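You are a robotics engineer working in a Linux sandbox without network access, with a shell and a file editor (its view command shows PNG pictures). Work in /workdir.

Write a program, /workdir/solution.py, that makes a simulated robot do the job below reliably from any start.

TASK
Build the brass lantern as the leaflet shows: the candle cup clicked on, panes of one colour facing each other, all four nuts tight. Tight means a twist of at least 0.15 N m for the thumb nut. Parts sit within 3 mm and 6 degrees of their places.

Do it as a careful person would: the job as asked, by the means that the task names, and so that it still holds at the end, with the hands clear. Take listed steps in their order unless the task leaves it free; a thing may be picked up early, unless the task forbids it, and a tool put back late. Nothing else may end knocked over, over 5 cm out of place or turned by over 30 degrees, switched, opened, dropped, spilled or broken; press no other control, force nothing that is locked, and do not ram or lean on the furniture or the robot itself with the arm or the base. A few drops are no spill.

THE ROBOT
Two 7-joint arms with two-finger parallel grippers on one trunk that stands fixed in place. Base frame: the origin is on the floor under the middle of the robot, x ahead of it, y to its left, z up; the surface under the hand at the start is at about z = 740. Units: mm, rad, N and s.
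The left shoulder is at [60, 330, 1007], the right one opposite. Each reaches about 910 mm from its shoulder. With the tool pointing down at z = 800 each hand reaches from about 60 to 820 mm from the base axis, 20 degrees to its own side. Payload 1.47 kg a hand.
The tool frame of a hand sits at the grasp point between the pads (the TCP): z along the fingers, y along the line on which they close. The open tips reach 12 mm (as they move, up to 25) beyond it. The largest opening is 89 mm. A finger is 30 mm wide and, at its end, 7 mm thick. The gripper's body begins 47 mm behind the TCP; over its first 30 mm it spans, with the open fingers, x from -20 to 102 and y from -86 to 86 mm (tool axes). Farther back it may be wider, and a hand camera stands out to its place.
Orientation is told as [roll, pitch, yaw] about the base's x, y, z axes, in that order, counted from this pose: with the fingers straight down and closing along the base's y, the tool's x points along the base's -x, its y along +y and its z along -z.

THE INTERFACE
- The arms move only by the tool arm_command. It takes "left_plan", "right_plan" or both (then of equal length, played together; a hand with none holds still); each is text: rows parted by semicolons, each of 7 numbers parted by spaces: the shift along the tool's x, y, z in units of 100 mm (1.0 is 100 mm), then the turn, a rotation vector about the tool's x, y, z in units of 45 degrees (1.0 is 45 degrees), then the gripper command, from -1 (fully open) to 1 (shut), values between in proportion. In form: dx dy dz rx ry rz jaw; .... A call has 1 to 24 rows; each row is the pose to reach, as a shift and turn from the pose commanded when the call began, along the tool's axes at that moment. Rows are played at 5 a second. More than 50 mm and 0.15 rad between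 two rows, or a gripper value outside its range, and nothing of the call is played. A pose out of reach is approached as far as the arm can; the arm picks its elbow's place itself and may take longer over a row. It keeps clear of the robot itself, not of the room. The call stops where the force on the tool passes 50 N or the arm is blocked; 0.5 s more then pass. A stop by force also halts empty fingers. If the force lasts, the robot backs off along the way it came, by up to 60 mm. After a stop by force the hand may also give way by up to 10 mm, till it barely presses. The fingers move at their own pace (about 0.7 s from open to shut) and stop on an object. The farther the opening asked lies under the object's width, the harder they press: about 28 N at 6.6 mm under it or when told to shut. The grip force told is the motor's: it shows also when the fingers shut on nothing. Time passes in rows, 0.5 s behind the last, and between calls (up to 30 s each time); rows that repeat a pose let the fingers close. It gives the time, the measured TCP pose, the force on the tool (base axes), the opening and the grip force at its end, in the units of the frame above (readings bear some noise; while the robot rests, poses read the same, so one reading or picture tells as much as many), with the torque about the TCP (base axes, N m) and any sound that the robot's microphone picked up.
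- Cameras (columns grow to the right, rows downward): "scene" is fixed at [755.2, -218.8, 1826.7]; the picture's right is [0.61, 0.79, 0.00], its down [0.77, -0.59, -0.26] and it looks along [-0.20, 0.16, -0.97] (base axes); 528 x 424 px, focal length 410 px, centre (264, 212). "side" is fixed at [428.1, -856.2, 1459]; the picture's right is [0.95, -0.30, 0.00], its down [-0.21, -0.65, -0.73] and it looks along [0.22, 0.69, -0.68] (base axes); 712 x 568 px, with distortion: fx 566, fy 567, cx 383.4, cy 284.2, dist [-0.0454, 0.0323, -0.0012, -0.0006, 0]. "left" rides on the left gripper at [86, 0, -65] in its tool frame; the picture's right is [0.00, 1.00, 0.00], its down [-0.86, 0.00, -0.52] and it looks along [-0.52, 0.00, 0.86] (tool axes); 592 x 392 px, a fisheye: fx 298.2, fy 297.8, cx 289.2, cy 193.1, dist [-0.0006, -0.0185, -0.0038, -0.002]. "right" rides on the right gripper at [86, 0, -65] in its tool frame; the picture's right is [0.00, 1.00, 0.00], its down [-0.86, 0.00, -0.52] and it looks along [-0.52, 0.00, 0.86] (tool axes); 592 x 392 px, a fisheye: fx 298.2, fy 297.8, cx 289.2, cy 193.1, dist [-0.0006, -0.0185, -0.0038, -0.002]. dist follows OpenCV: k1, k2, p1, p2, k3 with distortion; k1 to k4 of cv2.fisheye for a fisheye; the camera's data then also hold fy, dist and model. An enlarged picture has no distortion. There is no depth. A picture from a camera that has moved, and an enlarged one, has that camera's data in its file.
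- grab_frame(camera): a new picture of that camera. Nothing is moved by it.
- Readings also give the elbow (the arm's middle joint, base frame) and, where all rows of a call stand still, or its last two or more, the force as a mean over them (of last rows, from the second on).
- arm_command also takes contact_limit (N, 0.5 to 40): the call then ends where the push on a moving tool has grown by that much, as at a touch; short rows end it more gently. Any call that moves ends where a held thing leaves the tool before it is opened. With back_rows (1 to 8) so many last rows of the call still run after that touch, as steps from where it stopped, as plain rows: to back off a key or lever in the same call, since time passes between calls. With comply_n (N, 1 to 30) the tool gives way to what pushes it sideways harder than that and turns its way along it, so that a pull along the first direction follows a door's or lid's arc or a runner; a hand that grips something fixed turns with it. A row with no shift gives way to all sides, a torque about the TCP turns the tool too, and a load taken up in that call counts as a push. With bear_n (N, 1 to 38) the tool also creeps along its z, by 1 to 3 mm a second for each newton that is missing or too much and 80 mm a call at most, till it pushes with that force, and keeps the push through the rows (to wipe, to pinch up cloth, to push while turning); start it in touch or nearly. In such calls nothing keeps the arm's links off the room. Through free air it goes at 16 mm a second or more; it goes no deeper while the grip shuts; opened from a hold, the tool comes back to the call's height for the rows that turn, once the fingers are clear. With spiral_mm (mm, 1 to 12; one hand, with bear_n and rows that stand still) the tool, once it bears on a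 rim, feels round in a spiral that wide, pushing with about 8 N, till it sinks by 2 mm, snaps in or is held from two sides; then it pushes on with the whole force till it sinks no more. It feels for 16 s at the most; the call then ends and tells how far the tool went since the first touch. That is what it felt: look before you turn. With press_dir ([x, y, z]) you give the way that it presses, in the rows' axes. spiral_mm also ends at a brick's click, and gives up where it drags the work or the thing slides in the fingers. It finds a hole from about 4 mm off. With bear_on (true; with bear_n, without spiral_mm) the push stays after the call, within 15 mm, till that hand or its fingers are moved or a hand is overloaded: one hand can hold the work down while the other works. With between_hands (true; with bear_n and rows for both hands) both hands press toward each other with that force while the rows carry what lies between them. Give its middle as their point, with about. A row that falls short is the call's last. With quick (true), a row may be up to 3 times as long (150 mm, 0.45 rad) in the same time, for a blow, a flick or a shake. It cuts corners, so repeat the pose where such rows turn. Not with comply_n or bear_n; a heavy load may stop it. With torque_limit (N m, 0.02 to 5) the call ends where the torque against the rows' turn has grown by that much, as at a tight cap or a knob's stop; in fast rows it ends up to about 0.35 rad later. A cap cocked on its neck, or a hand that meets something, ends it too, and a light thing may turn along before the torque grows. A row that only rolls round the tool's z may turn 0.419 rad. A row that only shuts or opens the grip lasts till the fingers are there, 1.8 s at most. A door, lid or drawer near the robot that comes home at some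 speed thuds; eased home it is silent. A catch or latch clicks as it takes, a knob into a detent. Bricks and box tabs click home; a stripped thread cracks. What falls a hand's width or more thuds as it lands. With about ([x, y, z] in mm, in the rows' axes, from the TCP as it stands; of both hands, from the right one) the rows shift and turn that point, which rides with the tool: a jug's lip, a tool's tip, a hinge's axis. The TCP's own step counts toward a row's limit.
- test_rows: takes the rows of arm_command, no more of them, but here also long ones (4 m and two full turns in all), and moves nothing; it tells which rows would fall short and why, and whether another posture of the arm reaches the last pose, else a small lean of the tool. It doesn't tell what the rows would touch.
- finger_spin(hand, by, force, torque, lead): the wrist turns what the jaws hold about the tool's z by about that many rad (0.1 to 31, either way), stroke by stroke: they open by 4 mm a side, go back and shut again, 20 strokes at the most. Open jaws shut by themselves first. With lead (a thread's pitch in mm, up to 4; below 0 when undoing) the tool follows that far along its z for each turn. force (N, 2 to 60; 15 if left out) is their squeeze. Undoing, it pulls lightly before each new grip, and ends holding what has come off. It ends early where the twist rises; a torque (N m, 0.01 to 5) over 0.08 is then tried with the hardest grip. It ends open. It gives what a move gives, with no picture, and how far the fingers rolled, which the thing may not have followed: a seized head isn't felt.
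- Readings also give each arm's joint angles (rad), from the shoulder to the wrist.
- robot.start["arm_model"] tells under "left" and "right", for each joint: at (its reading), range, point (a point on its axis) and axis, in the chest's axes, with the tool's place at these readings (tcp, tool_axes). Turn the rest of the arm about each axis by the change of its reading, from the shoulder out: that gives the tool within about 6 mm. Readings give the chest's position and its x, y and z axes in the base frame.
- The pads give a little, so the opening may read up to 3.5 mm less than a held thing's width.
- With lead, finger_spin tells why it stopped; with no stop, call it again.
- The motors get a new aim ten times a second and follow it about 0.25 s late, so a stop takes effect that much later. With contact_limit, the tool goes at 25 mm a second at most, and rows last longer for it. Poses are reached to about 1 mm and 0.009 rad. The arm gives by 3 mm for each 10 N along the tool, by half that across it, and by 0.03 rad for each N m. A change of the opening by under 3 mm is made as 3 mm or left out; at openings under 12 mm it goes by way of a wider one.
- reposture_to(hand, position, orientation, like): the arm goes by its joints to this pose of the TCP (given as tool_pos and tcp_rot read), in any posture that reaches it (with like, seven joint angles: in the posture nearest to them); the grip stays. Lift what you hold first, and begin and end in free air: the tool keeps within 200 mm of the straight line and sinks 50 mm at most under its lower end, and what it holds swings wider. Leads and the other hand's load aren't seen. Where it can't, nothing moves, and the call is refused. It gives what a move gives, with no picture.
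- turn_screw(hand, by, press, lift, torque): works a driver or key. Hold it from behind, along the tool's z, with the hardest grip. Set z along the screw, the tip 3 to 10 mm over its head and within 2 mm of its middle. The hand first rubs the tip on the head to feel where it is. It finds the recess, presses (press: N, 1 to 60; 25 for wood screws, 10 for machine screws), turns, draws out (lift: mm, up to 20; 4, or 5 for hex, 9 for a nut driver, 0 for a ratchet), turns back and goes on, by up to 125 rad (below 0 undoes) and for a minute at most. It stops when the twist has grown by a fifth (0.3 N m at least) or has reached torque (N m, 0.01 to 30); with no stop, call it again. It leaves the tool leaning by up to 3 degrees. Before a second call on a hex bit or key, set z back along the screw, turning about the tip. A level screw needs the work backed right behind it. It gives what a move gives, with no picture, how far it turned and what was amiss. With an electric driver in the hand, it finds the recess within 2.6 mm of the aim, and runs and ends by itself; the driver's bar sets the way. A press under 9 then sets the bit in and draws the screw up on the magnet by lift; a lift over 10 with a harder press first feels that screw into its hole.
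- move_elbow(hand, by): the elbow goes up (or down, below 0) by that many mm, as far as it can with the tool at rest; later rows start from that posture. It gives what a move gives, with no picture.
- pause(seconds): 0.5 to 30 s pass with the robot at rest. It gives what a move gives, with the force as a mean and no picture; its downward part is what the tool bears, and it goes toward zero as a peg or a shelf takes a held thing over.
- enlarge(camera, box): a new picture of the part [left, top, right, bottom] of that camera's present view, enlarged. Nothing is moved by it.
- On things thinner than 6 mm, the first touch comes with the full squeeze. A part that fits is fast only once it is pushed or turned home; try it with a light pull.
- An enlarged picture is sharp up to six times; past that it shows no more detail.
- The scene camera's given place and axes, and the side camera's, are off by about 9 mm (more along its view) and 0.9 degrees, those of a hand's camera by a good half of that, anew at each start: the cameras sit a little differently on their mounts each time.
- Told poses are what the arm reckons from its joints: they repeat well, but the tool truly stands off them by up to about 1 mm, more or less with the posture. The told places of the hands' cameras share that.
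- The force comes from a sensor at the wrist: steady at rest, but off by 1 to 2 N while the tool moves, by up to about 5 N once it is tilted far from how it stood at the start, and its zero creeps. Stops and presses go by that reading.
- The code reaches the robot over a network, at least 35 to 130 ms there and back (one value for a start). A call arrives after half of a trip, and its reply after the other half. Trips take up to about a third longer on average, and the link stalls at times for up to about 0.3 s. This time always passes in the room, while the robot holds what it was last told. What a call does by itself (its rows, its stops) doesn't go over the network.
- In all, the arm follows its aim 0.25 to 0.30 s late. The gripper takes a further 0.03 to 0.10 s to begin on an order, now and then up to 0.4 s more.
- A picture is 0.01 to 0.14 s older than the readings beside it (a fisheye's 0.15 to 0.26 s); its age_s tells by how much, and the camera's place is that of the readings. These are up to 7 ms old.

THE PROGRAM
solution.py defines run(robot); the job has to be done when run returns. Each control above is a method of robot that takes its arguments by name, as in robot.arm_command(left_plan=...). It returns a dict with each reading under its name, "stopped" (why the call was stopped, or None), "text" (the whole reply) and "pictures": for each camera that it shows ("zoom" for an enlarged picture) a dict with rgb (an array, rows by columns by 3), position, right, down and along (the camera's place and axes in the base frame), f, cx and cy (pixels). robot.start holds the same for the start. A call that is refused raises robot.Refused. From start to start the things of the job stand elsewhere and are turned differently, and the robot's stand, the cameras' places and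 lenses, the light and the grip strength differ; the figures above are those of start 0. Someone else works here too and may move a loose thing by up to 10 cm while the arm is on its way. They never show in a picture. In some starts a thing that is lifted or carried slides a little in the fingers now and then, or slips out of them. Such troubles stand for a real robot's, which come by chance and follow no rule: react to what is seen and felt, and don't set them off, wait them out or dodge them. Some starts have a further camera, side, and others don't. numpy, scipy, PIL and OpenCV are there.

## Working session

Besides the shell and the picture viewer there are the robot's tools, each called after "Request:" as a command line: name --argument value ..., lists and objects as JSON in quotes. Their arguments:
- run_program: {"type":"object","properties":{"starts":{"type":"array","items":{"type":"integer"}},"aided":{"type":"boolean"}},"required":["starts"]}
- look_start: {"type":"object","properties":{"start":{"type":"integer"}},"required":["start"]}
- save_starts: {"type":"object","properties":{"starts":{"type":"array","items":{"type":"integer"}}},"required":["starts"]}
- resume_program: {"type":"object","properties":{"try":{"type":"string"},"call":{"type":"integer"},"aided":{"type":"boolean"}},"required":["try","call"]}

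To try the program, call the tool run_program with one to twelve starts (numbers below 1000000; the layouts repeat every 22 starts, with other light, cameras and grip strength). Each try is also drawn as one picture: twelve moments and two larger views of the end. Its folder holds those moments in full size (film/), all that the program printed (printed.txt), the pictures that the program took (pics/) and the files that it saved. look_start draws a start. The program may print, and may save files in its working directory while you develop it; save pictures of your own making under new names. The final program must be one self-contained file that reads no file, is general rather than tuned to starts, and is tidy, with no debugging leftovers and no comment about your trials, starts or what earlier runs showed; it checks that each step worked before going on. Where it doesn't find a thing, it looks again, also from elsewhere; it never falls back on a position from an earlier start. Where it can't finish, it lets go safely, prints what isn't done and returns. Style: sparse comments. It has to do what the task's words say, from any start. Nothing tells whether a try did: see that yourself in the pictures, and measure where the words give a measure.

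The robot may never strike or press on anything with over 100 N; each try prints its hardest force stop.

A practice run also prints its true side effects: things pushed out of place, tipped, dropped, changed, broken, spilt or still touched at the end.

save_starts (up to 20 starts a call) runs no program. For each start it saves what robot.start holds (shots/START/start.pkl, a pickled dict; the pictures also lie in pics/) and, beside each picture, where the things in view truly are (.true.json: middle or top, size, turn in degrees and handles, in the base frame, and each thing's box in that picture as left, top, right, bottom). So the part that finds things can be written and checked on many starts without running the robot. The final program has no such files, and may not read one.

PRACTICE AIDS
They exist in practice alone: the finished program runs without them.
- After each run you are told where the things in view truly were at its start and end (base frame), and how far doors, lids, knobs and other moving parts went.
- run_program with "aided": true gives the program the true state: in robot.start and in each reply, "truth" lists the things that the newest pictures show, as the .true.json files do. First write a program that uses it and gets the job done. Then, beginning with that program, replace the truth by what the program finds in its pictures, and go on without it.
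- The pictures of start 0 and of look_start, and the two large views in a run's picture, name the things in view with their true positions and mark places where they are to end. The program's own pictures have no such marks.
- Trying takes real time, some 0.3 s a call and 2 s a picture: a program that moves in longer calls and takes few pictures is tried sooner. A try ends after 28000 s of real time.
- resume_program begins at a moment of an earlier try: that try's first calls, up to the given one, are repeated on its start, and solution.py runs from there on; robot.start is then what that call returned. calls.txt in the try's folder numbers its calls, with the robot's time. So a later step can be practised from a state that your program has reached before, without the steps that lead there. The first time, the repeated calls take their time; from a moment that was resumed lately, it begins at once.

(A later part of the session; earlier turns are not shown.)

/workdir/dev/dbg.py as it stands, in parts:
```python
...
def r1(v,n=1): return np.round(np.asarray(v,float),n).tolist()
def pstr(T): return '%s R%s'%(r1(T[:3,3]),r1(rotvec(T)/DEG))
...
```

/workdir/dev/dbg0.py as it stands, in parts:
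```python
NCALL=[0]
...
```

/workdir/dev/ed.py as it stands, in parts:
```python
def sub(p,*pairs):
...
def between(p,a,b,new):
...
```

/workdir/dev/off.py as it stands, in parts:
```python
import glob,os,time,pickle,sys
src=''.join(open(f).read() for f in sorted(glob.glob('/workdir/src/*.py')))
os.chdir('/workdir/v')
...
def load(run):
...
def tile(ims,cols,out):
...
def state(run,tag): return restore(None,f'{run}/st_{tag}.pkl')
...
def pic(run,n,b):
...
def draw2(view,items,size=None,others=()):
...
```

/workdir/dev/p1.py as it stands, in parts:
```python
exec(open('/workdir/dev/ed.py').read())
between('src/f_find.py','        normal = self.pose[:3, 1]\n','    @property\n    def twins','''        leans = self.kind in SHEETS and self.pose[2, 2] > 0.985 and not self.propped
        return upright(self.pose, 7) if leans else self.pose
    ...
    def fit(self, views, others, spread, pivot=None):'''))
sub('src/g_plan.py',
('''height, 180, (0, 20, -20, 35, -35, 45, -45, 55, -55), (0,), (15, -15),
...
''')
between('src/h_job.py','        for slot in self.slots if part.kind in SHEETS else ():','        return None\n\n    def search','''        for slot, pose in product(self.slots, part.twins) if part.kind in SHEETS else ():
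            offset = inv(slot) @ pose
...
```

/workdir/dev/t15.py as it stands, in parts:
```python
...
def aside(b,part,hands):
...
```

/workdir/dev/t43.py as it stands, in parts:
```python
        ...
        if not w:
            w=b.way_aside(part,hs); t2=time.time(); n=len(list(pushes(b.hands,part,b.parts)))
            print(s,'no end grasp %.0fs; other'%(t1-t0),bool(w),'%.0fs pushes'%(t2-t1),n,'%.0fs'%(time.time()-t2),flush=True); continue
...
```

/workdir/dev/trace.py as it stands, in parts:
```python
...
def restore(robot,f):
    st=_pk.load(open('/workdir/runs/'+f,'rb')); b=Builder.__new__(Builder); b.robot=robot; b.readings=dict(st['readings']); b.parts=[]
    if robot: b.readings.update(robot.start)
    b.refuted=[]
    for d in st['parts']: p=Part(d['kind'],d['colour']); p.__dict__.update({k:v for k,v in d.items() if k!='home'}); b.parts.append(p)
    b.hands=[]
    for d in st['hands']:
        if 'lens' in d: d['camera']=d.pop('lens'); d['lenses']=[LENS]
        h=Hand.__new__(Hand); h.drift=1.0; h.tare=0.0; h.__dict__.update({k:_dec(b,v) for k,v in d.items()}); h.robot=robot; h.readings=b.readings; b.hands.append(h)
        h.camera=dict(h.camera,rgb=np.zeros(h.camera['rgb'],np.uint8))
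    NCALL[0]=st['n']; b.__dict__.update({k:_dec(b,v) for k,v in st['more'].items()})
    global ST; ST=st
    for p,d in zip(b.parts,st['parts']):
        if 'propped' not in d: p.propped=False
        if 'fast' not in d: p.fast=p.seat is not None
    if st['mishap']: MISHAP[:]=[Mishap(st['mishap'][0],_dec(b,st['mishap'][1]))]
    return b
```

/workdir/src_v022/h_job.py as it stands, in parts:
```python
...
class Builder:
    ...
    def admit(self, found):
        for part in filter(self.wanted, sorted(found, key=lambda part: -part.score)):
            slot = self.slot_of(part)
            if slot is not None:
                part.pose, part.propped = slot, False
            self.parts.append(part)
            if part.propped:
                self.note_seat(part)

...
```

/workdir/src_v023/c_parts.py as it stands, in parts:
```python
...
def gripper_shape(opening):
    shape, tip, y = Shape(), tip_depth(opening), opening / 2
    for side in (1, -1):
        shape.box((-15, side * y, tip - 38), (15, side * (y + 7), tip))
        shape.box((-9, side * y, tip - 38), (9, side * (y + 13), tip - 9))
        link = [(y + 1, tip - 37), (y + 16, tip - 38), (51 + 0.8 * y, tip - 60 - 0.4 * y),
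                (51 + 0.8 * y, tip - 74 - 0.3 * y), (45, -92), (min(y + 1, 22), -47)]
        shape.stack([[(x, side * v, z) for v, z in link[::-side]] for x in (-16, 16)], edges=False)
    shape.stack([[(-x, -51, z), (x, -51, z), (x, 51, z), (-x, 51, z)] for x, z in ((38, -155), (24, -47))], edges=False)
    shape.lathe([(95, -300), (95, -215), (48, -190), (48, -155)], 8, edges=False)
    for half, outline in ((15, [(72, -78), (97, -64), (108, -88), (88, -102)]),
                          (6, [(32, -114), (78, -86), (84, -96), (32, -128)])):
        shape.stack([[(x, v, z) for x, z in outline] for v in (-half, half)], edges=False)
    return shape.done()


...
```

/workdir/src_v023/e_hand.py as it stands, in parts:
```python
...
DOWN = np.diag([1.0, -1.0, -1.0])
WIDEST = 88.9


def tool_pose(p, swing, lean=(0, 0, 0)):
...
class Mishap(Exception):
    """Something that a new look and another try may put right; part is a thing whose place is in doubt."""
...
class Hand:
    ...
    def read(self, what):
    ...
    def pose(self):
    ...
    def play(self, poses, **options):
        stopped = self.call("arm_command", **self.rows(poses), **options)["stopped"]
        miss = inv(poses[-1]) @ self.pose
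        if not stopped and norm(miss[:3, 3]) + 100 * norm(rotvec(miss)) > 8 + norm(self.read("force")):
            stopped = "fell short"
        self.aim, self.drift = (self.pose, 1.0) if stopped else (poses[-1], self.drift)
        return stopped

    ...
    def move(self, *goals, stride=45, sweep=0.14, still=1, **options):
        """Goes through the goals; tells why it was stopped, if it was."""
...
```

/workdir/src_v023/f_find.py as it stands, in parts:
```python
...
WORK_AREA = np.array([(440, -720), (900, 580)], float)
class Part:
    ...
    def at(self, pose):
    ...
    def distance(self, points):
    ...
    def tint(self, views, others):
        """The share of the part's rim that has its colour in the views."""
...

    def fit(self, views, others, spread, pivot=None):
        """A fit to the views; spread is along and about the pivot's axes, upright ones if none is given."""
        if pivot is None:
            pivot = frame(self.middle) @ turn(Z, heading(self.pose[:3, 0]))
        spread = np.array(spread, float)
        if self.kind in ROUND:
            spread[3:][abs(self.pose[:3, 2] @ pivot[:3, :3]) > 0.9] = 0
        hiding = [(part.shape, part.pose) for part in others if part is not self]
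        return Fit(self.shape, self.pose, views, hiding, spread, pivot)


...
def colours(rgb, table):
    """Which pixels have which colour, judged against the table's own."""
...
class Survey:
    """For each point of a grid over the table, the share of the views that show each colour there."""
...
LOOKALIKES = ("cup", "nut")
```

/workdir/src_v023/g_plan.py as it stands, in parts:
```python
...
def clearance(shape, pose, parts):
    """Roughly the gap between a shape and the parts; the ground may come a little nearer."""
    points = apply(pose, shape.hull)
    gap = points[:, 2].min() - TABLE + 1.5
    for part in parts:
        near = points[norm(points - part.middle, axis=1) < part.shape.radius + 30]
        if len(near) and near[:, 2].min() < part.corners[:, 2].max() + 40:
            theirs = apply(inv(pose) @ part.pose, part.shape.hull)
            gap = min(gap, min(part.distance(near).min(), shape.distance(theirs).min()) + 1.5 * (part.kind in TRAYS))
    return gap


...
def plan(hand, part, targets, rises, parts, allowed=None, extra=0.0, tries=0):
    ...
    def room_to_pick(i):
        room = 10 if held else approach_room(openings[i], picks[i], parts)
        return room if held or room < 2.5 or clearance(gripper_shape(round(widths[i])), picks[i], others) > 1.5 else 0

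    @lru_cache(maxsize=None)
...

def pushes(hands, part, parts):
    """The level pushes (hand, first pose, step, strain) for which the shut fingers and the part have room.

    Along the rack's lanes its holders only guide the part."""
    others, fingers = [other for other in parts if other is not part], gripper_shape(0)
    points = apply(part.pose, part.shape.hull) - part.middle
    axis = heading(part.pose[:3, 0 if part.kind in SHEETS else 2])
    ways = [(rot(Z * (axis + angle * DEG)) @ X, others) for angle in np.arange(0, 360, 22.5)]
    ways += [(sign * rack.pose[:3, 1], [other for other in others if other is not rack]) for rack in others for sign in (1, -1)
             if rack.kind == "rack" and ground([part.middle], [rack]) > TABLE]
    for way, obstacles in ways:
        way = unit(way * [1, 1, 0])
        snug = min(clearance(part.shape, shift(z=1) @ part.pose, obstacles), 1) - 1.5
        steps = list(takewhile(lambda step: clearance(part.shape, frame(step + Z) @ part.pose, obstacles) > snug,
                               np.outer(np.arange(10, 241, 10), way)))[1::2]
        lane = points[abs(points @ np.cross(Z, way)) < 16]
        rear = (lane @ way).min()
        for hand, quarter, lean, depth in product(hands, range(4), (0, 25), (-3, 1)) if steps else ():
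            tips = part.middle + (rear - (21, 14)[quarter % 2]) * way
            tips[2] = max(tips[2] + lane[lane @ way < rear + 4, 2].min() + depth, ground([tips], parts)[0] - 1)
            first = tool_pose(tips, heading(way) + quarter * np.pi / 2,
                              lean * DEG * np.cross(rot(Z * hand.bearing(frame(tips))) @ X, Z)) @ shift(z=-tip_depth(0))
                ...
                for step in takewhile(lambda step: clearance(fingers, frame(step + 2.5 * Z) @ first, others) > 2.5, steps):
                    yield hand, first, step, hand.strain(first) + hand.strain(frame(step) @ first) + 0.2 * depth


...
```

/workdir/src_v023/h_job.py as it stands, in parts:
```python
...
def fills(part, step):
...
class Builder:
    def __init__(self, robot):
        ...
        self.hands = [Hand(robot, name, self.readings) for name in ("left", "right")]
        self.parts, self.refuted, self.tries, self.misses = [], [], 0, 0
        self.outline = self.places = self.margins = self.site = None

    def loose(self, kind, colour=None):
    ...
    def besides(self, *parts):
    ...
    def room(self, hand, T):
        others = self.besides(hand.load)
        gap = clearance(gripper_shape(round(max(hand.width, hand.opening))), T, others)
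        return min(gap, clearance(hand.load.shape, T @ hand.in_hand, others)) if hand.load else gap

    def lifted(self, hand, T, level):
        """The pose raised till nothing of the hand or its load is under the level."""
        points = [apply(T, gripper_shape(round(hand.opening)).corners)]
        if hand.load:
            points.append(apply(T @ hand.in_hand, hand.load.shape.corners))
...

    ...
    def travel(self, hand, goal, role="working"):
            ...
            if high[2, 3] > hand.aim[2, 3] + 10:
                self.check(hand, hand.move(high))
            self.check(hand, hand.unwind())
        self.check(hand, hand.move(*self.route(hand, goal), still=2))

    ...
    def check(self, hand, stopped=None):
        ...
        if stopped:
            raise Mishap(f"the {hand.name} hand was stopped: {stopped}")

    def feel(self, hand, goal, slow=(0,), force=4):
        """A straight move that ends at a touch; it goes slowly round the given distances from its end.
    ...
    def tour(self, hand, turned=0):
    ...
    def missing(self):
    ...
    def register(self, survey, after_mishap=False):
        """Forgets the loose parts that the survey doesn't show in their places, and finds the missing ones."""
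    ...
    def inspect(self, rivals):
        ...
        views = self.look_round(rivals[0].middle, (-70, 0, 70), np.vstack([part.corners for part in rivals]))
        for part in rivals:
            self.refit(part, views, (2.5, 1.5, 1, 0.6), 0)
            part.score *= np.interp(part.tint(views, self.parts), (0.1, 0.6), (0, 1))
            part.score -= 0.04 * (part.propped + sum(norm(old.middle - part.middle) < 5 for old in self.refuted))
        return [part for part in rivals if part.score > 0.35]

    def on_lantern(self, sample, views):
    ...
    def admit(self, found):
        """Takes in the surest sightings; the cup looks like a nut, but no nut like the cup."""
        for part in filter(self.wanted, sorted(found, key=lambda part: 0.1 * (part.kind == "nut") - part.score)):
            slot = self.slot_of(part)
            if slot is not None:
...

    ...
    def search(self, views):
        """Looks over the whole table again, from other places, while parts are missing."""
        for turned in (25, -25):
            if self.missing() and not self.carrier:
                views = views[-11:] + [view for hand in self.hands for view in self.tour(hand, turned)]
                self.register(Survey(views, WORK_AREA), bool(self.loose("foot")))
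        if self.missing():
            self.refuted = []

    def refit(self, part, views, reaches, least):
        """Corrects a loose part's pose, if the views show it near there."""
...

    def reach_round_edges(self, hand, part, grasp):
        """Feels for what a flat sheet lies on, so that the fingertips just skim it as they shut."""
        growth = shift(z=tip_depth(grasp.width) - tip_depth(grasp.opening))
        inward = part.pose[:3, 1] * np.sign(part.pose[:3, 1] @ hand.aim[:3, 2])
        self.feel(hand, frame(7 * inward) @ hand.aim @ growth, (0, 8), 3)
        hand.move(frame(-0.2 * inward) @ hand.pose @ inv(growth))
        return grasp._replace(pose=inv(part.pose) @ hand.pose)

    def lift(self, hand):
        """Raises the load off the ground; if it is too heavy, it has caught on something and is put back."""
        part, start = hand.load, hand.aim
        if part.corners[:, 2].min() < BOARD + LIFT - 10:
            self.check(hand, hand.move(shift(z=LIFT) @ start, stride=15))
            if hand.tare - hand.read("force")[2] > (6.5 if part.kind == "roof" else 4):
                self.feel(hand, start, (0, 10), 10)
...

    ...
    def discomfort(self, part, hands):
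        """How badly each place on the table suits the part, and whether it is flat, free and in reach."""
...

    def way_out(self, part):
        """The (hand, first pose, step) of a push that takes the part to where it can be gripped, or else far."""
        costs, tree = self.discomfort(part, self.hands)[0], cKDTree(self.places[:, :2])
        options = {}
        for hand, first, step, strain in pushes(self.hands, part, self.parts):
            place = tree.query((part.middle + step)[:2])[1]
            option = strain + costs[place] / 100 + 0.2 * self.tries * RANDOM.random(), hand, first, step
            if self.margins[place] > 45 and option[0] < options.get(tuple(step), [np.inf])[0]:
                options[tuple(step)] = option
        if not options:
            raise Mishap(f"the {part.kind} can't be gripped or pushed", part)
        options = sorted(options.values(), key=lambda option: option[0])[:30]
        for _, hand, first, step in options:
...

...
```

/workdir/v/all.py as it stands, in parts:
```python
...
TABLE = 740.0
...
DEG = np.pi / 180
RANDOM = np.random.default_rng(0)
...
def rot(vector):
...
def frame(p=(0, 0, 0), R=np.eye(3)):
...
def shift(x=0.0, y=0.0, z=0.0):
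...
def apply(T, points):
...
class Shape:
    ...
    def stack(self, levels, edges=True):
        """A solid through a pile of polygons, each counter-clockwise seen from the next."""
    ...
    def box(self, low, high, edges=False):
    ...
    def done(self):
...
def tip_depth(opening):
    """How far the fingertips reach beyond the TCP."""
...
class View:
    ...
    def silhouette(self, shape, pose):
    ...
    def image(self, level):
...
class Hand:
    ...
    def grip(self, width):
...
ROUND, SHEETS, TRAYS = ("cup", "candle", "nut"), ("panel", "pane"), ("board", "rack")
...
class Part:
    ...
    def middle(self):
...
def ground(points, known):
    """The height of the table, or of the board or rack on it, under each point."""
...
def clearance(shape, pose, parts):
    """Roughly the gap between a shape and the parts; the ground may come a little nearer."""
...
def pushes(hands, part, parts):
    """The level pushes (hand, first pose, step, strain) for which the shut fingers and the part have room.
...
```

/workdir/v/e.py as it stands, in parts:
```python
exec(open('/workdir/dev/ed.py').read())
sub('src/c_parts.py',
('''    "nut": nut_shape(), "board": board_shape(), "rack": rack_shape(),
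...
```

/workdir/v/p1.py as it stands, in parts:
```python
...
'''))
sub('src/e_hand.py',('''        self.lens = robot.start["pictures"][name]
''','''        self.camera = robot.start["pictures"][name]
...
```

```bash
cd /workdir; python3 - <<'E'
exec(open('dev/ed.py').read())
sub('src/c_parts.py',("""        shape.stack([[(x, v, z) for x, z in outline] for v in (-half, half)], edges=False)
    return shape.done()
""","""        shape.stack([[(x, v, z) for x, z in outline] for v in (-half, half)], edges=False)
    return shape.box((-56, -16, -160), (-25, 16, -82)).done()
"""))
sub('src/f_find.py',("""    def fit(self, views, others, spread, pivot=None):
""","""    def spill(self, views, others):
        \"\"\"The share of a band round the part's outline that has its colour too, other parts aside.\"\"\"
        shares = []
        for view in views:
            gap = cv2.distanceTransform(1 - view.silhouette(self.shape, self.pose).astype(np.uint8), cv2.DIST_L2, 5)
            band = abs(gap * norm(view.eye - self.middle) / view.focal[0] - 2.5) < 1.5
            for other in others:
                if other.colour == self.colour and norm(other.middle - self.middle) < other.shape.radius + 60:
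                    band &= ~view.silhouette(other.shape, other.pose)
            shares += list(colours(view.image(0)[band], view.table)[self.colour])
        return np.mean(shares or [0])

    def fit(self, views, others, spread, pivot=None):
"""))
sub('src/h_job.py',
("""        gap = clearance(gripper_shape(round(max(hand.width, hand.opening))), T, others)
        return min(gap, clearance(hand.load.shape, T @ hand.in_hand, others)) if hand.load else gap
""","""        gap = clearance(hand.load.shape, T @ hand.in_hand, others) if hand.load else np.inf
        openings = {round(hand.opening)} if hand.load else {0, round(hand.width), round(hand.opening)}
        return min(gap, *(clearance(gripper_shape(opening), T, others) for opening in openings))
"""),
("""        points = [apply(T, gripper_shape(round(hand.opening)).corners)]
""","""        points = [apply(T, gripper_shape(round(opening)).corners) for opening in (hand.opening, hand.width)]
"""),
("""                self.check(hand, hand.move(high))
""","""                stopped = hand.move(high)
                self.check(hand, stopped != SHORT and stopped)
"""),
("""            raise Mishap(f"the {hand.name} hand was stopped: {stopped}")
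""","""            near = min(self.besides(part, *self.built), key=lambda other: other.distance(hand.pose[None, :3, 3]), default=None)
            raise Mishap(f"the {hand.name} hand was stopped: {stopped}", None if stopped == SHORT else near)
"""),
("""        for part in rivals:
            self.refit(part, views, (2.5, 1.5, 1, 0.6), 0)
            part.score *= np.interp(part.tint(views, self.parts), (0.1, 0.6), (0, 1))
            part.score -= 0.04 * (part.propped + sum(norm(old.middle - part.middle) < 5 for old in self.refuted))
        return [part for part in rivals if part.score > 0.35]
""","""        kinds = {part.kind for part in rivals}
        for sample in self.missing() if kinds & {*LOOKALIKES} else ():
            if sample.kind in {*LOOKALIKES} - kinds:
                rivals.append(sample.at(frame(rivals[0].middle - sample.shape.middle)))
        for part in rivals:
            self.refit(part, views, (2.5, 1.5, 1, 0.6), 0)
            part.score *= np.interp(part.tint(views, self.parts), (0.1, 0.6), (0, 1))
            part.score -= 0.04 * (part.propped + min(self.mishaps_at(part), 2))
            if part.kind in LOOKALIKES:
                part.score += 0.12 - 0.45 * part.spill(views, self.parts)
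        return [part for part in rivals if part.score > 0.35]

    def mishaps_at(self, part):
        return sum(norm(old.middle - part.middle) < 6 for old in self.refuted)
"""),
("""        \"\"\"Takes in the surest sightings; the cup looks like a nut, but no nut like the cup.\"\"\"
        for part in filter(self.wanted, sorted(found, key=lambda part: 0.1 * (part.kind == "nut") - part.score)):
""","""        for part in filter(self.wanted, sorted(found, key=lambda part: -part.score)):
"""),
("""        for turned in (25, -25):
            if self.missing() and not self.carrier:
                views = views[-11:] + [view for hand in self.hands for view in self.tour(hand, turned)]
                self.register(Survey(views, WORK_AREA), bool(self.loose("foot")))
        if self.missing():
            self.refuted = []
""","""        for turned in RANDOM.uniform(15, 40, 2) * (1, -1):
            if self.missing() and not self.carrier and self.searches < 7:
                views = views[-11:] + [view for hand in self.hands for view in self.tour(hand, turned)]
                if self.searches and any(sample.kind in LOOKALIKES for sample in self.missing()):
                    self.parts = self.besides(*(part for kind in LOOKALIKES for part in self.loose(kind)))
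                self.register(Survey(views, WORK_AREA), bool(self.loose("foot")))
                self.searches = self.searches + 1 if self.missing() else 0
        if self.missing():
            self.refuted = []
"""),
("""        self.parts, self.refuted, self.tries, self.misses = [], [], 0, 0
""","""        self.parts, self.refuted = [], []
        self.tries = self.misses = self.searches = 0
"""))
sub('src/e_hand.py',("""            stopped = "fell short"
""","""            stopped = SHORT
"""),("""WIDEST = 88.9
""","""WIDEST = 88.9
SHORT = "it fell short"
"""))
E
grep -n "searches" src/*.py; python3 dev/lg.py 023_start70 255 330 panel f | head -80
```

```text
src/h_job.py:36:        self.tries = self.misses = self.searches = 0
src/h_job.py:325:            if self.missing() and not self.carrier and self.searches < 7:
src/h_job.py:327:                if self.searches and any(sample.kind in LOOKALIKES for sample in self.missing()):
src/h_job.py:330:                self.searches = self.searches + 1 if self.missing() else 0
  #255 552s/692 r arm_c n13  -> [559.8,-361.0,1039.9] F[0.2,-0.3,-0.2] op18.7/0.1 
  lantern [568.7,-59.1,741.6] R[-0.0,-0.2,53.5] score 0.57 step [0.6,-0.5,0.9] [-0.11,-0.12,-0.04] truth d[-0.3,0.7,0.7] yaw -126.0 tilt 0 z[740.0,892.0]
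  lantern [566.7,-59.8,741.2] R[0.1,-0.1,53.6] score 0.62 step [-1.7,0.9,-0.4] [0.07,-0.12,0.13] truth d[0.5,0.9,1.6] yaw -126.0 tilt 0 z[740.0,892.0]
  load score [0.49,0.51] step [1.36,0.28,-2.17] [-0.1,-0.25,0.24] doubt [0.13,0.07,0.11] [0.16,0.21,0.1]
  RELERR panel [1.3,-0.2,0.3] tilt 0 est 0.6
  #257 554s/694 l arm_c n3  -> [609.7,-87.1,922.5] F[0.0,-0.5,-1.4] op3.1/25.0 
  #258 556s/696 l arm_c n8 {'contact_limit': 7} -> [610.0,-87.2,904.9] F[-0.3,-0.1,-1.0] op3.1/25.5 
  feel -> 0.0866298541997091 2.1s
  lantern [568.5,-58.9,740.6] R[0.0,-0.1,53.5] score 0.59 step [0.1,0.1,-1.0] [-0.0,-0.11,-0.07] truth d[0.5,0.9,1.6] yaw -126.0 tilt 0 z[740.0,892.0]
  lantern [566.8,-59.6,741.2] R[0.1,-0.1,53.6] score 0.62 step [-1.6,0.8,0.6] [0.08,-0.14,0.19] truth d[0.4,1.0,0.6] yaw -126.0 tilt 0 z[740.0,892.0]
  load score [0.44,0.45] step [-0.21,0.07,0.69] [0.1,-0.05,0.08] doubt [0.15,0.08,0.16] [0.19,0.3,0.13]
  RELERR panel [0.2,-0.3,0.5] tilt 0 est 0.3
  thread -> None 4.6s
  #261 561s/704 l arm_c n3 {'contact_limit': 12} -> [609.8,-86.9,814.7] F[-1.0,0.8,0.9] op3.1/25.1 
  feel -> 1.3040024171886984 5.2s
  lower -> None 5.2s
  #262 562s/705 l arm_c n1  -> [610.0,-86.9,814.6] F[0.4,0.0,1.5] op18.7/0.1 
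  #263 564s/707 l arm_c n7  -> [609.6,-86.6,933.3] F[-0.3,0.0,-0.3] op18.7/0.0 
  lantern [568.6,-58.8,740.7] R[0.1,-0.0,53.6] score 0.58 step [0.2,-0.1,0.1] [0.04,-0.08,0.1] truth d[0.4,1.0,0.6] yaw -126.0 tilt 0 z[740.0,892.0]
  lantern [566.8,-59.8,741.2] R[0.1,-0.1,53.7] score 0.62 step [-1.7,0.7,0.6] [0.06,-0.1,0.27] truth d[0.4,1.0,0.6] yaw -126.0 tilt 0 z[740.0,892.0]
  confirm panel [0.41,0.42,0.41,0.18,0.19,0.19,0.19,0.19] best 0.42 [-0.3,-1.1,1.8] R[0.0,-0.1,-0.2] n [112,198] truth d[-0.4,1.3,0.6] yaw -126.0 tilt 0 z[764.0,800.0]
STEP 9 fit_next ()
DROP planned panel 10
  !! take no grasp suits the panel
HANDOVER pre 265 panel ['right','left'] [509.9,62.4,749.4] truth d[-1.1,-0.6,0.4] yaw -98.0 tilt 110 z[739.0,758.0]
  #266 571s/714 l arm_c n19  -> [482.3,71.2,825.6] F[0.5,0.0,-0.3] op51.9/0.1 
  sight panel [527.9,61.1,755.6] R[-86.4,-77.8,51.6] scores [0.77] truth d[0.2,0.6,0.4] yaw -98.0 tilt 110 z[739.0,758.0]
  !! take no grasp suits the panel
  !! hand_over no grasp suits the panel
HANDOVER fail 267 panel ['right','left'] [511.2,63.6,749.4] truth d[0.2,0.6,0.4] yaw -98.0 tilt 110 z[739.0,758.0]
  !! take no grasp suits the panel
  !! set_aside no grasp suits the panel
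SHOVE pre 267 panel [511.2,63.6,749.4] truth d[0.2,0.6,0.4] yaw -98.0 tilt 110 z[739.0,758.0]
  !! shove the panel can't be gripped or pushed
  !! shove the panel can't be gripped or pushed
SHOVE fail 267 panel [511.2,63.6,749.4] truth d[0.2,0.6,0.4] yaw -98.0 tilt 110 z[739.0,758.0]
MISHAP 267 try 1 the panel can't be gripped or pushed
  #268 577s/720 l arm_c n18  -> [487.0,35.3,951.0] F[0.0,-0.1,-0.3] op88.9/0.0 
  #270 581s/724 l arm_c n19  -> [515.1,55.2,914.2] F[-0.1,0.0,-0.3] op88.9/0.2 
  #272 586s/727 l arm_c n21  -> [520.6,63.9,934.3] F[-0.5,0.1,-0.4] op88.9/0.0 
  #274 591s/731 l arm_c n19  -> [524.5,98.2,910.8] F[-0.3,0.2,-0.4] op88.9/0.0 
  lantern [567.6,-59.0,741.4] R[-0.1,-0.1,53.5] score 0.48 step [-0.6,0.8,0.8] [-0.12,-0.1,0.05] truth d[0.4,1.0,0.6] yaw -126.0 tilt 0 z[740.0,892.0]
  #276 607s/751 l arm_c n20  -> [514.9,67.4,922.9] F[0.2,0.2,-0.5] op88.9/0.0 
  #277 611s/753 l arm_c n20  -> [506.1,39.4,932.6] F[-0.1,-0.2,-0.3] op88.9/0.0 
  #279 616s/756 l arm_c n21  -> [505.8,66.0,914.0] F[-0.1,0.1,-0.7] op88.9/0.0 
  #281 621s/760 l arm_c n21  -> [529.4,78.4,952.4] F[-0.1,0.1,-0.4] op88.9/0.1 
  inspect [511.0,63.0,751.0] [('panel','',0.93,0.71,'t70'),('panel','p',0.89,0.67,'t111'),('panel','p',0.89,0.67,'t111'),('panel','p',0.89,0.66,'t111'),('panel','p',0.89,0.66,
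  register post 30.8s
    P panel brass  [511.0,62.9,750.7] 0.71 tilt 70 truth d[0.0,-0.1,1.7] yaw -98.0 tilt 110 z[739.0,758.0]
    missing []
  !! take no grasp suits the panel
HANDOVER pre 282 panel ['right','left'] [511.0,62.9,750.7] truth d[0.0,-0.1,1.7] yaw -98.0 tilt 110 z[739.0,758.0]
  !! take no grasp suits the panel
  !! hand_over no grasp suits the panel
HANDOVER fail 282 panel ['right','left'] [511.0,62.9,750.7] truth d[0.0,-0.1,1.7] yaw -98.0 tilt 110 z[739.0,758.0]
  #283 628s/768 l arm_c n18  -> [499.8,61.2,881.8] F[0.1,0.1,-0.6] op51.9/0.1 
  #284 633s/771 l arm_c n17  -> [480.2,50.5,825.5] F[0.2,0.2,-0.7] op51.9/0.1 
  sight panel [527.9,61.1,755.3] R[-86.2,-77.7,51.8] scores [0.77] truth d[0.2,0.7,0.3] yaw -98.0 tilt 110 z[739.0,758.0]
  !! take no grasp suits the panel
  !! set_aside no grasp suits the panel
SHOVE pre 285 panel [511.2,63.7,749.3] truth d[0.2,0.7,0.3] yaw -98.0 tilt 110 z[739.0,758.0]
  !! shove the panel can't be gripped or pushed
  !! shove the panel can't be gripped or pushed
SHOVE fail 285 panel [511.2,63.7,749.3] truth d[0.2,0.7,0.3] yaw -98.0 tilt 110 z[739.0,758.0]
MISHAP 285 try 2 the panel can't be gripped or pushed
  #286 636s/775 l arm_c n7  -> [480.6,50.1,944.2] F[-0.2,0.4,-0.9] op51.9/0.0 
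  #287 640s/777 l arm_c n18  -> [487.2,35.7,950.9] F[-0.4,0.2,-0.3] op88.9/0.0 
  #289 645s/781 l arm_c n19  -> [515.4,54.8,914.0] F[-0.1,0.4,-0.3] op88.9/0.2 
  #291 650s/785 l arm_c n21  -> [520.5,64.5,933.8] F[0.2,0.1,-0.5] op88.9/0.1 
  #293 654s/788 l arm_c n19  -> [524.6,98.3,910.6] F[0.0,0.3,-0.3] op88.9/0.1 
  lantern [567.7,-59.3,741.3] R[-0.1,-0.1,53.5] score 0.49 step [-0.0,-0.3,-0.1] [-0.1,-0.08,-0.02] truth d[-0.6,1.0,1.4] yaw -126.0 tilt 0 z[740.0,892.0]
  #295 670s/808 l arm_c n20  -> [515.1,68.1,922.7] F[0.4,0.0,-0.8] op88.9/0.0 
  #296 674s/811 l arm_c n20  -> [506.9,39.3,932.8] F[0.0,0.2,-0.6] op88.9/0.2 
  #298 679s/815 l arm_c n21  -> [505.8,65.4,915.1] F[0.2,-0.1,-0.6] op88.9/0.1 
  #300 684s/818 l arm_c n21  -> [529.8,77.9,953.1] F[0.2,-0.2,-0.7] op88.9/0.0 
  inspect [511.0,63.0,750.0] [('panel','',0.92,0.65,'t70'),('panel','p',0.89,0.6,'t110'),('panel','p',0.89,0.6,'t110'),('panel','p',0.89,0.6,'t110'),('panel','p',0.89,0.61,'t1
  register post 30.9s
    P panel brass  [510.8,63.0,750.4] 0.65 tilt 70 truth d[-0.2,-0.0,1.4] yaw -98.0 tilt 110 z[739.0,758.0]
    missing []
  !! take no grasp suits the panelException ignored on flushing sys.stdout:
BrokenPipeError: [Errno 32] Broken pipe
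```

```bash
cd /workdir; ls runs/023_start70/d28*; cat > dev/t50.py <<'E'
exec(open('/workdir/dev/off.py').read())
b=state('023_start70','m285'); b.searches=0
for p in b.built: p.fast=True
part=[p for p in b.loose('panel')][0]
tile([draw2(pic('023_start70',n,b),[(part.shape,part.pose)]) for n in (288,290,292,294)],2,'/workdir/v/a.png')
print(b.outline.round())
tree=cKDTree(b.places[:,:2]); print('margin here',b.margins[tree.query(part.middle[:2])[1]])
rack=b.loose('rack')[0]; print(pstr(rack.pose), pstr(inv(rack.pose)@part.pose@frame(part.shape.middle)))
res={}
for hand,first,step,strain in pushes(b.hands,part,b.parts):
    res.setdefault(tuple(step.round()),[]).append((hand.name[0],round(float(strain),1)))
for k,v in res.items(): print(k,b.margins[tree.query((part.middle+k)[:2])[1]],v)
E
python3 dev/t50.py
```

```text
runs/023_start70/d282_inspect.jpg
runs/023_start70/d285_panel.jpg
[[ 899.  534.]
 [ 527.  534.]
 [ 494.  531.]
 [ 485.  486.]
 [ 482. -540.]
 [ 482. -717.]
 [ 485. -720.]
 [ 893. -720.]
 [ 899. -690.]]
margin here 30.0
[643.2, 167.6, 740.0] R[0.0, 0.0, -1.4] [-129.4, -107.2, 9.3] R[-85.4, -78.9, 52.7]
(np.float64(-3.0), np.float64(-20.0), np.float64(0.0)) 24.0 [('l', -0.5), ('l', 0.3), ('l', -0.6), ('l', 0.2), ('l', -0.5), ('l', 0.3), ('r', -0.1), ('r', 0.7), ('r', -0.6), ('r', 0.2), ('r', -0.6), ('r', 0.2), ('r', -0.3), ('r', 0.5)]
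```

View /workdir/v/a.png

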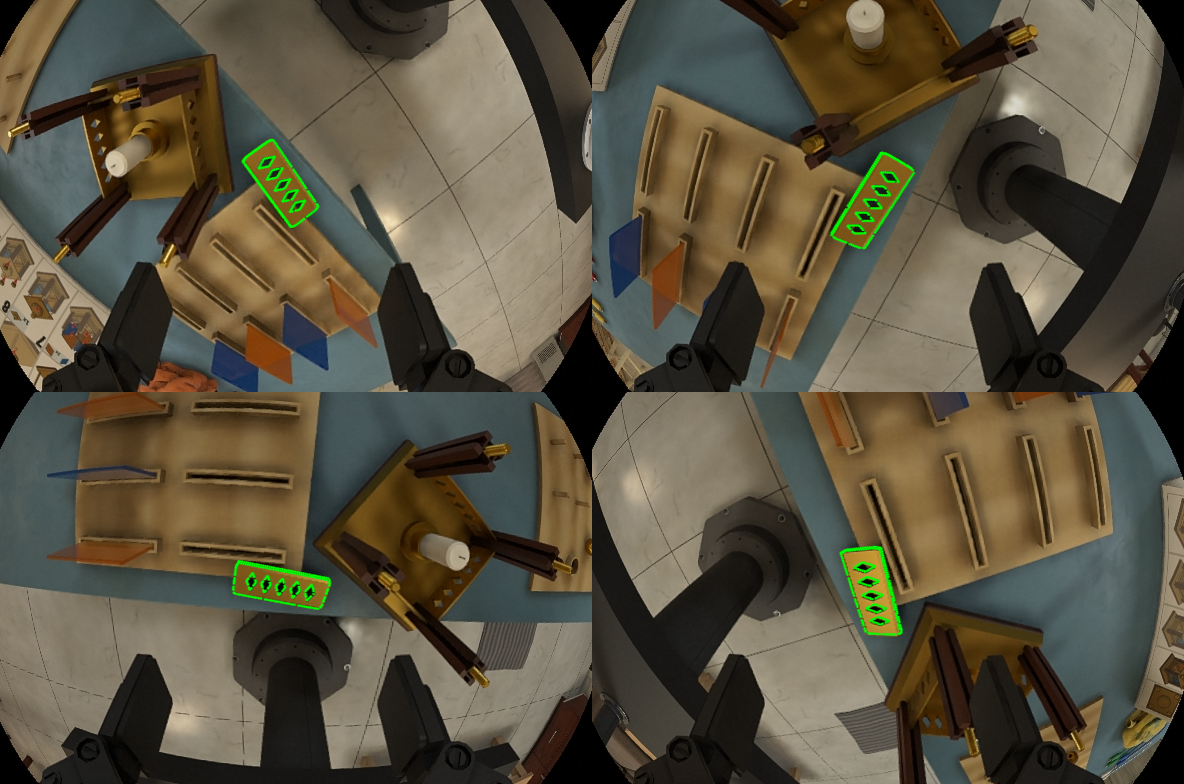

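```bash
cd /workdir; python3 - <<'E'
exec(open('dev/ed.py').read())
sub('src/g_plan.py',
("""        return room if held or room < 2.5 or clearance(gripper_shape(round(widths[i])), picks[i], others) > 1.5 else 0
""","""        if held or room < 2.5:
            return room
        skimming = max(1.7 - 0.2 * tries, 0) * (part.kind in SHEETS and widths[i] > 5)
        return min(room, clearance(gripper_shape(round(widths[i])), picks[i], others) + 1 - skimming)
"""),
("""def pushes(hands, part, parts):
    \"\"\"The level pushes (hand, first pose, step, strain) for which the shut fingers and the part have room.

    Along the rack's lanes its holders only guide the part.\"\"\"
""","""def pushes(hands, part, parts, bold):
    \"\"\"The level pushes (hand, first pose, step, strain) for which the shut fingers and the part have room.

    Along the rack's lanes its holders only guide the part; a bold push counts on that in any direction.\"\"\"
"""),
("""    ways = [(rot(Z * (axis + angle * DEG)) @ X, others) for angle in np.arange(0, 360, 22.5)]
    ways += [(sign * rack.pose[:3, 1], [other for other in others if other is not rack]) for rack in others for sign in (1, -1)
             if rack.kind == "rack" and ground([part.middle], [rack]) > TABLE]
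""","""    upstanding = [other for other in others if other.kind not in TRAYS]
    ways = [(rot(Z * (axis + angle * DEG)) @ X, upstanding if bold else others) for angle in np.arange(0, 360, 22.5)]
    ways += [(sign * rack.pose[:3, 1], upstanding) for rack in others for sign in (1, -1)
             if rack.kind == "rack" and ground(part.corners, [rack]).max() > TABLE]
"""),
("(0, 25), (-3, 1)) if steps","(0, 25), (-10, -3, 1)) if steps"),
("+ 0.2 * depth\n","+ 0.2 * max(depth, -4)\n"))
between('src/h_job.py',"    def reach_round_edges","    def lift(",'''    def reach_round_edges(self, hand, part, grasp):
        """Feels for what a flat sheet lies on, so that the fingertips just skim it as they shut."""
        inward = part.pose[:3, 1] * np.sign(part.pose[:3, 1] @ hand.aim[:3, 2])
        deepest = frame(7 * inward) @ hand.aim
        for _ in range(2):
            growth = shift(z=tip_depth(grasp.width) - tip_depth(hand.width))
            short = self.feel(hand, deepest @ growth, (0, 8), 3)
            hand.move(frame(-0.2 * inward) @ hand.pose @ inv(growth))
            if short < 5:
                break
            hand.grip(grasp.width + 4)
        return grasp._replace(pose=inv(part.pose) @ hand.pose)

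''')
sub('src/h_job.py',
("""    def way_out(self, part):
        \"\"\"The (hand, first pose, step) of a push that takes the part to where it can be gripped, or else far.\"\"\"
        costs, tree = self.discomfort(part, self.hands)[0], cKDTree(self.places[:, :2])
        options = {}
        for hand, first, step, strain in pushes(self.hands, part, self.parts):
""","""    def way_out(self, part, bold=False):
        \"\"\"The (hand, first pose, step) of a push that takes the part to where it can be gripped, or else far.\"\"\"
        costs, tree = self.discomfort(part, self.hands)[0], cKDTree(self.places[:, :2])
        options, least = {}, np.clip(self.margins[tree.query(part.middle[:2])[1]] - 4, 22, 45) if bold else 45
        for hand, first, step, strain in pushes(self.hands, part, self.parts, bold):
"""),
("self.margins[place] > 45 and","self.margins[place] > least and"),
("""        if not options:
            raise Mishap(f"the {part.kind} can't be gripped or pushed", part)
""","""        if not options and bold:
            raise Mishap(f"the {part.kind} can't be gripped or pushed", part)
        if not options:
            return self.way_out(part, True)
"""),
("""        for part in parts:
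            step = next(step for step in self.due if step.colour == part.colour and (part.seat is None or fills(part, step)))
""","""        for part in parts:
            if part.kind in SHEETS and abs(part.pose[2, 2]) < 0.8 and self.mishaps_at(part) % 3 == 2 and not self.carrier:
                continue
            step = next(step for step in self.due if step.colour == part.colour and (part.seat is None or fills(part, step)))
"""))
E
sed -i 's/pushes(b.hands,part,b.parts))/pushes(b.hands,part,b.parts,False))/' dev/t43.py
sed -i "s/b.refuted=\[\]/b.refuted=[]; b.searches=0/" dev/trace.py
cat > dev/t50.py <<'E'
exec(open('/workdir/dev/off.py').read())
b=state('023_start70','m285')
for p in b.built: p.fast=True
part=[p for p in b.loose('panel')][0]
tree=cKDTree(b.places[:,:2]); print('margin here',b.margins[tree.query(part.middle[:2])[1]])
for bold in (0,1):
  res={}
  for hand,first,step,strain in pushes(b.hands,part,b.parts,bold):
    res.setdefault(tuple(r1(step,0)),[]).append((hand.name[0],round(float(strain),1)))
  for k,v in res.items(): print(bold,k,b.margins[tree.query((part.middle+k)[:2])[1]],len(v))
t=time.time(); w=b.way_out(part); print(w[0].name,pstr(w[1]),w[2],time.time()-t)
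E
python3 dev/t50.py
```

```text
margin here 30.0
0 (-3.0, -20.0, 0.0) 24.0 21
1 (-3.0, -20.0, 0.0) 24.0 21
1 (5.0, -19.0, 0.0) 36.0 6
1 (19.0, 5.0, 0.0) 48.0 21
1 (16.0, 12.0, 0.0) 48.0 9
1 (32.0, 24.0, 0.0) 60.0 9
1 (10.0, 17.0, 0.0) 42.0 9
1 (20.0, 35.0, 0.0) 48.0 9
right [465.8, 29.2, 763.4] R[170.6, 57.5, 0.0] [31.84646226 24.20336426  0.        ] 3.1440157890319824
```

```bash
cd /workdir; (timeout 550 python3 dev/t34.py 019_start22 019_start23 019_start24 019_start25 019_start26 019_start35 019_start36 019_start39 > v/o1.txt 2>&1 &) ; timeout 550 python3 dev/t34.py 020_start44 020_start45 020_start46 020_start47 020_start48 020_start49 020_start50 020_start51 > v/o2.txt 2>&1; sleep 5; cat v/o1.txt v/o2.txt
```

```text
019_start22 cup:0.1 cand:0.1 post:0.0 post:0.0 post:0.0 post:0.0 pane:0.2 pane:0.2 pane:0.4 pane:0.4 pane:0.1 pane:0.2 pane:0.1 pane:0.4 roof:0.1 nut:h/X/h/1.7 nut:h/1.7 nut:h/1.8 nut:h/2.2
019_start23 cup:0.1 cand:X post:0.0 post:0.0 post:0.0 post:0.0 pane:0.3 pane:0.2 pane:0.3 pane:0.3 pane:0.1 pane:0.2 pane:0.1 pane:0.3 roof:0.2 nut:h/X/0.0 nut:0.0 nut:h/X/h/2.0 nut:h/2.0
019_start24 cup:0.1 cand:0.4 post:0.1 post:0.0 post:0.0 post:0.0 pane:0.2 pane:0.3 pane:0.2 pane:0.3 pane:0.2 pane:0.1 pane:0.2 pane:0.2 roof:0.2 nut:h/X/h/2.2 nut:h/2.2 nut:h/1.8 nut:h/X
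019_start25 cup:0.1 cand:0.0 post:0.1 post:0.1 post:0.0 post:0.0 pane:0.3 pane:0.2 pane:0.3 pane:
019_start26 cup:0.1 cand:0.0 post:0.0 post:0.0 post:0.0 post:0.0 pane:0.2 pane:0.2 pane:0.6 pane:0.6 pane:0.1 pane:0.2 pane:0.1 pane:X roof:0.2 nut:h/1.8 nut:h/2.2 nut:h/X/h/X nut:h/X
019_start35 cup:0.1 cand:0.0 post:0.0 post:0.0 post:0.0 post:0.0 pane:0.2 pane:0.2 pane:0.3 pane:0.4 pane:0.1 pane:0.2 pane:0.1 pane:0.3 roof:0.1 nut:h/1.8 nut:0.0 nut:h/1.8 nut:h/X
020_start44 cup:0.1 cand:0.1 post:0.0 post:0.0 post:0.0 post:0.0 pane:0.2 pane:0.2 pane:0.4 pane:X
020_start45 cup:X cand:X post:0.0 post:0.1 post:0.0 post:0.0 pane:0.3 pane:X/0.2 pane:X/0.3 pane:0.3 pane:0.1 pane:0.2 pane:0.1 pane:0.2 roof:0.2 nut:h/1.8 nut:0.0 nut:h/X/h/1.8 nut:h/1.9
020_start46 cup:0.1 cand:0.3 post:0.1 post:0.0 post:0.0 post:0.0 pane:0.2 pane:0.3 pane:0.2 pane:0.3 pane:0.2 pane:0.2
020_start47 cup:0.1 cand:0.0 post:0.0 post:0.1 post:0.0 post:0.0 pane:0.3 pane:0.2 pane:0.3 pane:0.2 pane:0.1 pane:0.2 pane:0.1 pane:0.2 roof:0.1 nut:h/2.3 nut:0.1 nut:h/1.7 nut:h/1.6
020_start48 cup:0.1 cand:0.0 post:0.0 post:0.0 post:0.0 post:X pane:0.2 pane:0.2 pane:0.6 pane:0.5 pane:0.1 pane:0.2 pane:0.1 pane:X roof:0.2 nut:h/1.8 nut:h/2.3 nut:h/1.8 nut:h/X
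020_start49 cup:0.1 cand:0.0 post:0.0 post:0.1 post:0.0 post:0.0 pane:0.2 pane:0.2 pane:0.2 pane:X
020_start50 cup:0.1 cand:0.0 post:0.3 post:0.0 post:0.0 post:0.0 pane:0.2
020_start51 cup:0.1 cand:0.0 post:0.0 post:0.0 post:0.0 post:0.0 pane:0.3 pane:0.2 pane:0.3 pane:X pane:0.1 pane:X/0.1 pane:X/0.3 pane:X
```

```bash
cd /workdir; sed -i "s#glob.glob('/workdir/src/\*.py')#glob.glob('/workdir/%s/*.py'%os.environ.get('SRC','src'))#" dev/off.py; head -3 dev/off.py; (SRC=src_v023 timeout 550 python3 dev/t34.py 019_start22 019_start23 019_start24 019_start25 019_start26 019_start35 019_start36 019_start39 > v/o3.txt 2>&1 &) ; SRC=src_v023 timeout 550 python3 dev/t34.py 020_start44 020_start45 020_start46 020_start47 020_start48 020_start49 020_start50 020_start51 > v/o4.txt 2>&1; sleep 15; cat v/o3.txt v/o4.txt; echo; tail -3 v/o1.txt
```

```text
import glob,os,time,pickle,sys
src=''.join(open(f).read() for f in sorted(glob.glob('/workdir/%s/*.py'%os.environ.get('SRC','src'))))
os.chdir('/workdir/v')
019_start22 cup:0.1 cand:0.1 post:0.0 post:0.0 post:0.0 post:0.0 pane:0.2 pane:0.2 pane:0.4 pane:0.4 pane:0.1 pane:0.2 pane:0.1 pane:0.4 roof:0.1 nut:h/X/h/1.7 nut:h/1.7 nut:h/1.8 nut:h/2.2
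019_start23 cup:0.1 cand:X post:0.0 post:0.0 post:0.0 post:0.0 pane:0.3 pane:0.2 pane:0.3 pane:0.3 pane:0.1 pane:0.2 pane:0.1 pane:0.3 roof:0.2 nut:h/X/0.0 nut:0.0 nut:h/X/h/2.0 nut:h/2.0
019_start24 cup:0.1 cand:0.4 post:0.1 post:0.0 post:0.0 post:0.0 pane:0.2 pane:0.3 pane:0.2 pane:0.3 pane:0.2 pane:0.1 pane:0.2 pane:0.2 roof:0.2 nut:h/X/h/2.2 nut:h/2.2 nut:h/1.8 nut:h/X
019_start25 cup:0.1 cand:0.0 post:0.1 post:0.1 post:0.0 post:0.0 pane:0.3 pane:0.2 pane:0.3 pane:
019_start26 cup:0.1 cand:0.0 post:0.0 post:0.0 post:0.0 post:0.0 pane:0.2 pane:0.2 pane:0.6 pane:0.5 pane:0.1 pane:0.2 pane:0.1 pane:X roof:0.2 nut:h/1.8 nut:h/2.2 nut:h/X/h/X nut:h/X
019_start35 cup:0.1 cand:0.0 post:0.0 post:0.0 post:0.0 post:0.0 pane:0.2 pane:0.2 pane:0.3 pane:0.3 pane:0.1 pane:0.2 pane:0.1 pane:0.3 roof:0.1 nut:h/1.8 nut:0.0 nut:h/1.8 nut:h/X
019_start36 cup:0.1 cand:0.0 post:0.0 post:0.1 post:0.0 post:0.0 pane:0.3 pane:0.2 pane:0.3 pane:0.4 pane:0.1 pane:0.2 pane:0.1 pane:0.4 roof:0.2 nut:h/1.8 nut:h/2.1 nut:h/X/h/X nut:h/X
020_start44 cup:0.1 cand:0.1 post:0.0 post:0.0 post:0.0 post:0.0 pane:0.2 pane:0.2 pane:0.4 pane:X
020_start45 cup:X cand:X post:0.0 post:0.1 post:0.0 post:0.0 pane:0.3 pane:X/0.2 pane:X/0.3 pane:0.3 pane:0.1 pane:0.2 pane:0.1 pane:0.2 roof:0.2 nut:h/1.8 nut:0.0 nut:h/X/h/1.8 nut:h/1.9
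020_start46 cup:0.1 cand:0.3 post:0.1 post:0.0 post:0.0 post:0.0 pane:0.2 pane:0.3 pane:0.2 pane:0.3 pane:0.2 pane:0.2
020_start47 cup:0.1 cand:0.0 post:0.0 post:0.1 post:0.0 post:0.0 pane:0.3 pane:0.2 pane:0.3 pane:0.2 pane:0.1 pane:0.2 pane:0.1 pane:0.2 roof:0.1 nut:h/2.3 nut:0.1 nut:h/1.7 nut:h/1.6
020_start48 cup:0.1 cand:0.0 post:0.0 post:0.0 post:0.0 post:X pane:0.2 pane:0.2 pane:0.6 pane:0.5 pane:0.1 pane:0.2 pane:0.1 pane:X roof:0.2 nut:h/1.8 nut:h/2.1 nut:h/1.8 nut:h/X
020_start49 cup:0.1 cand:0.0 post:0.0 post:0.1 post:0.0 post:0.0 pane:0.2 pane:0.2 pane:0.2 pane:X
020_start50 cup:0.1 cand:0.0 post:0.3 post:0.0 post:0.0 post:0.0 pane:0.2
020_start51 cup:0.1 cand:0.0 post:0.0 post:0.0 post:0.0 post:0.0 pane:0.3 pane:0.2 pane:0.3 pane:X pane:0.1 pane:X/0.1 pane:X/0.3 pane:X

019_start35 cup:0.1 cand:0.0 post:0.0 post:0.0 post:0.0 post:0.0 pane:0.2 pane:0.2 pane:0.3 pane:0.4 pane:0.1 pane:0.2 pane:0.1 pane:0.3 roof:0.1 nut:h/1.8 nut:0.0 nut:h/1.8 nut:h/X
019_start36 cup:0.1 cand:0.0 post:0.0 post:0.1 post:0.0 post:0.0 pane:0.3 pane:0.2 pane:0.3 pane:0.4 pane:0.1 pane:0.2 pane:0.1 pane:0.4 roof:0.2 nut:h/1.8 nut:h/2.2 nut:h/X/h/X nut:h/X
019_start39 cup:0.2 cand:0.0 post:0.0 post:0.1 post:X/0.0 post:0.0 pane:0.3 pane:0.2 pane:0.3 pane:0.3 pane:0.1 pane:0.2 pane:0.4 pane:X roof:0.1 nut:0.0 nut:0.3 nut:h/1.9 nut:h/2.2
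```

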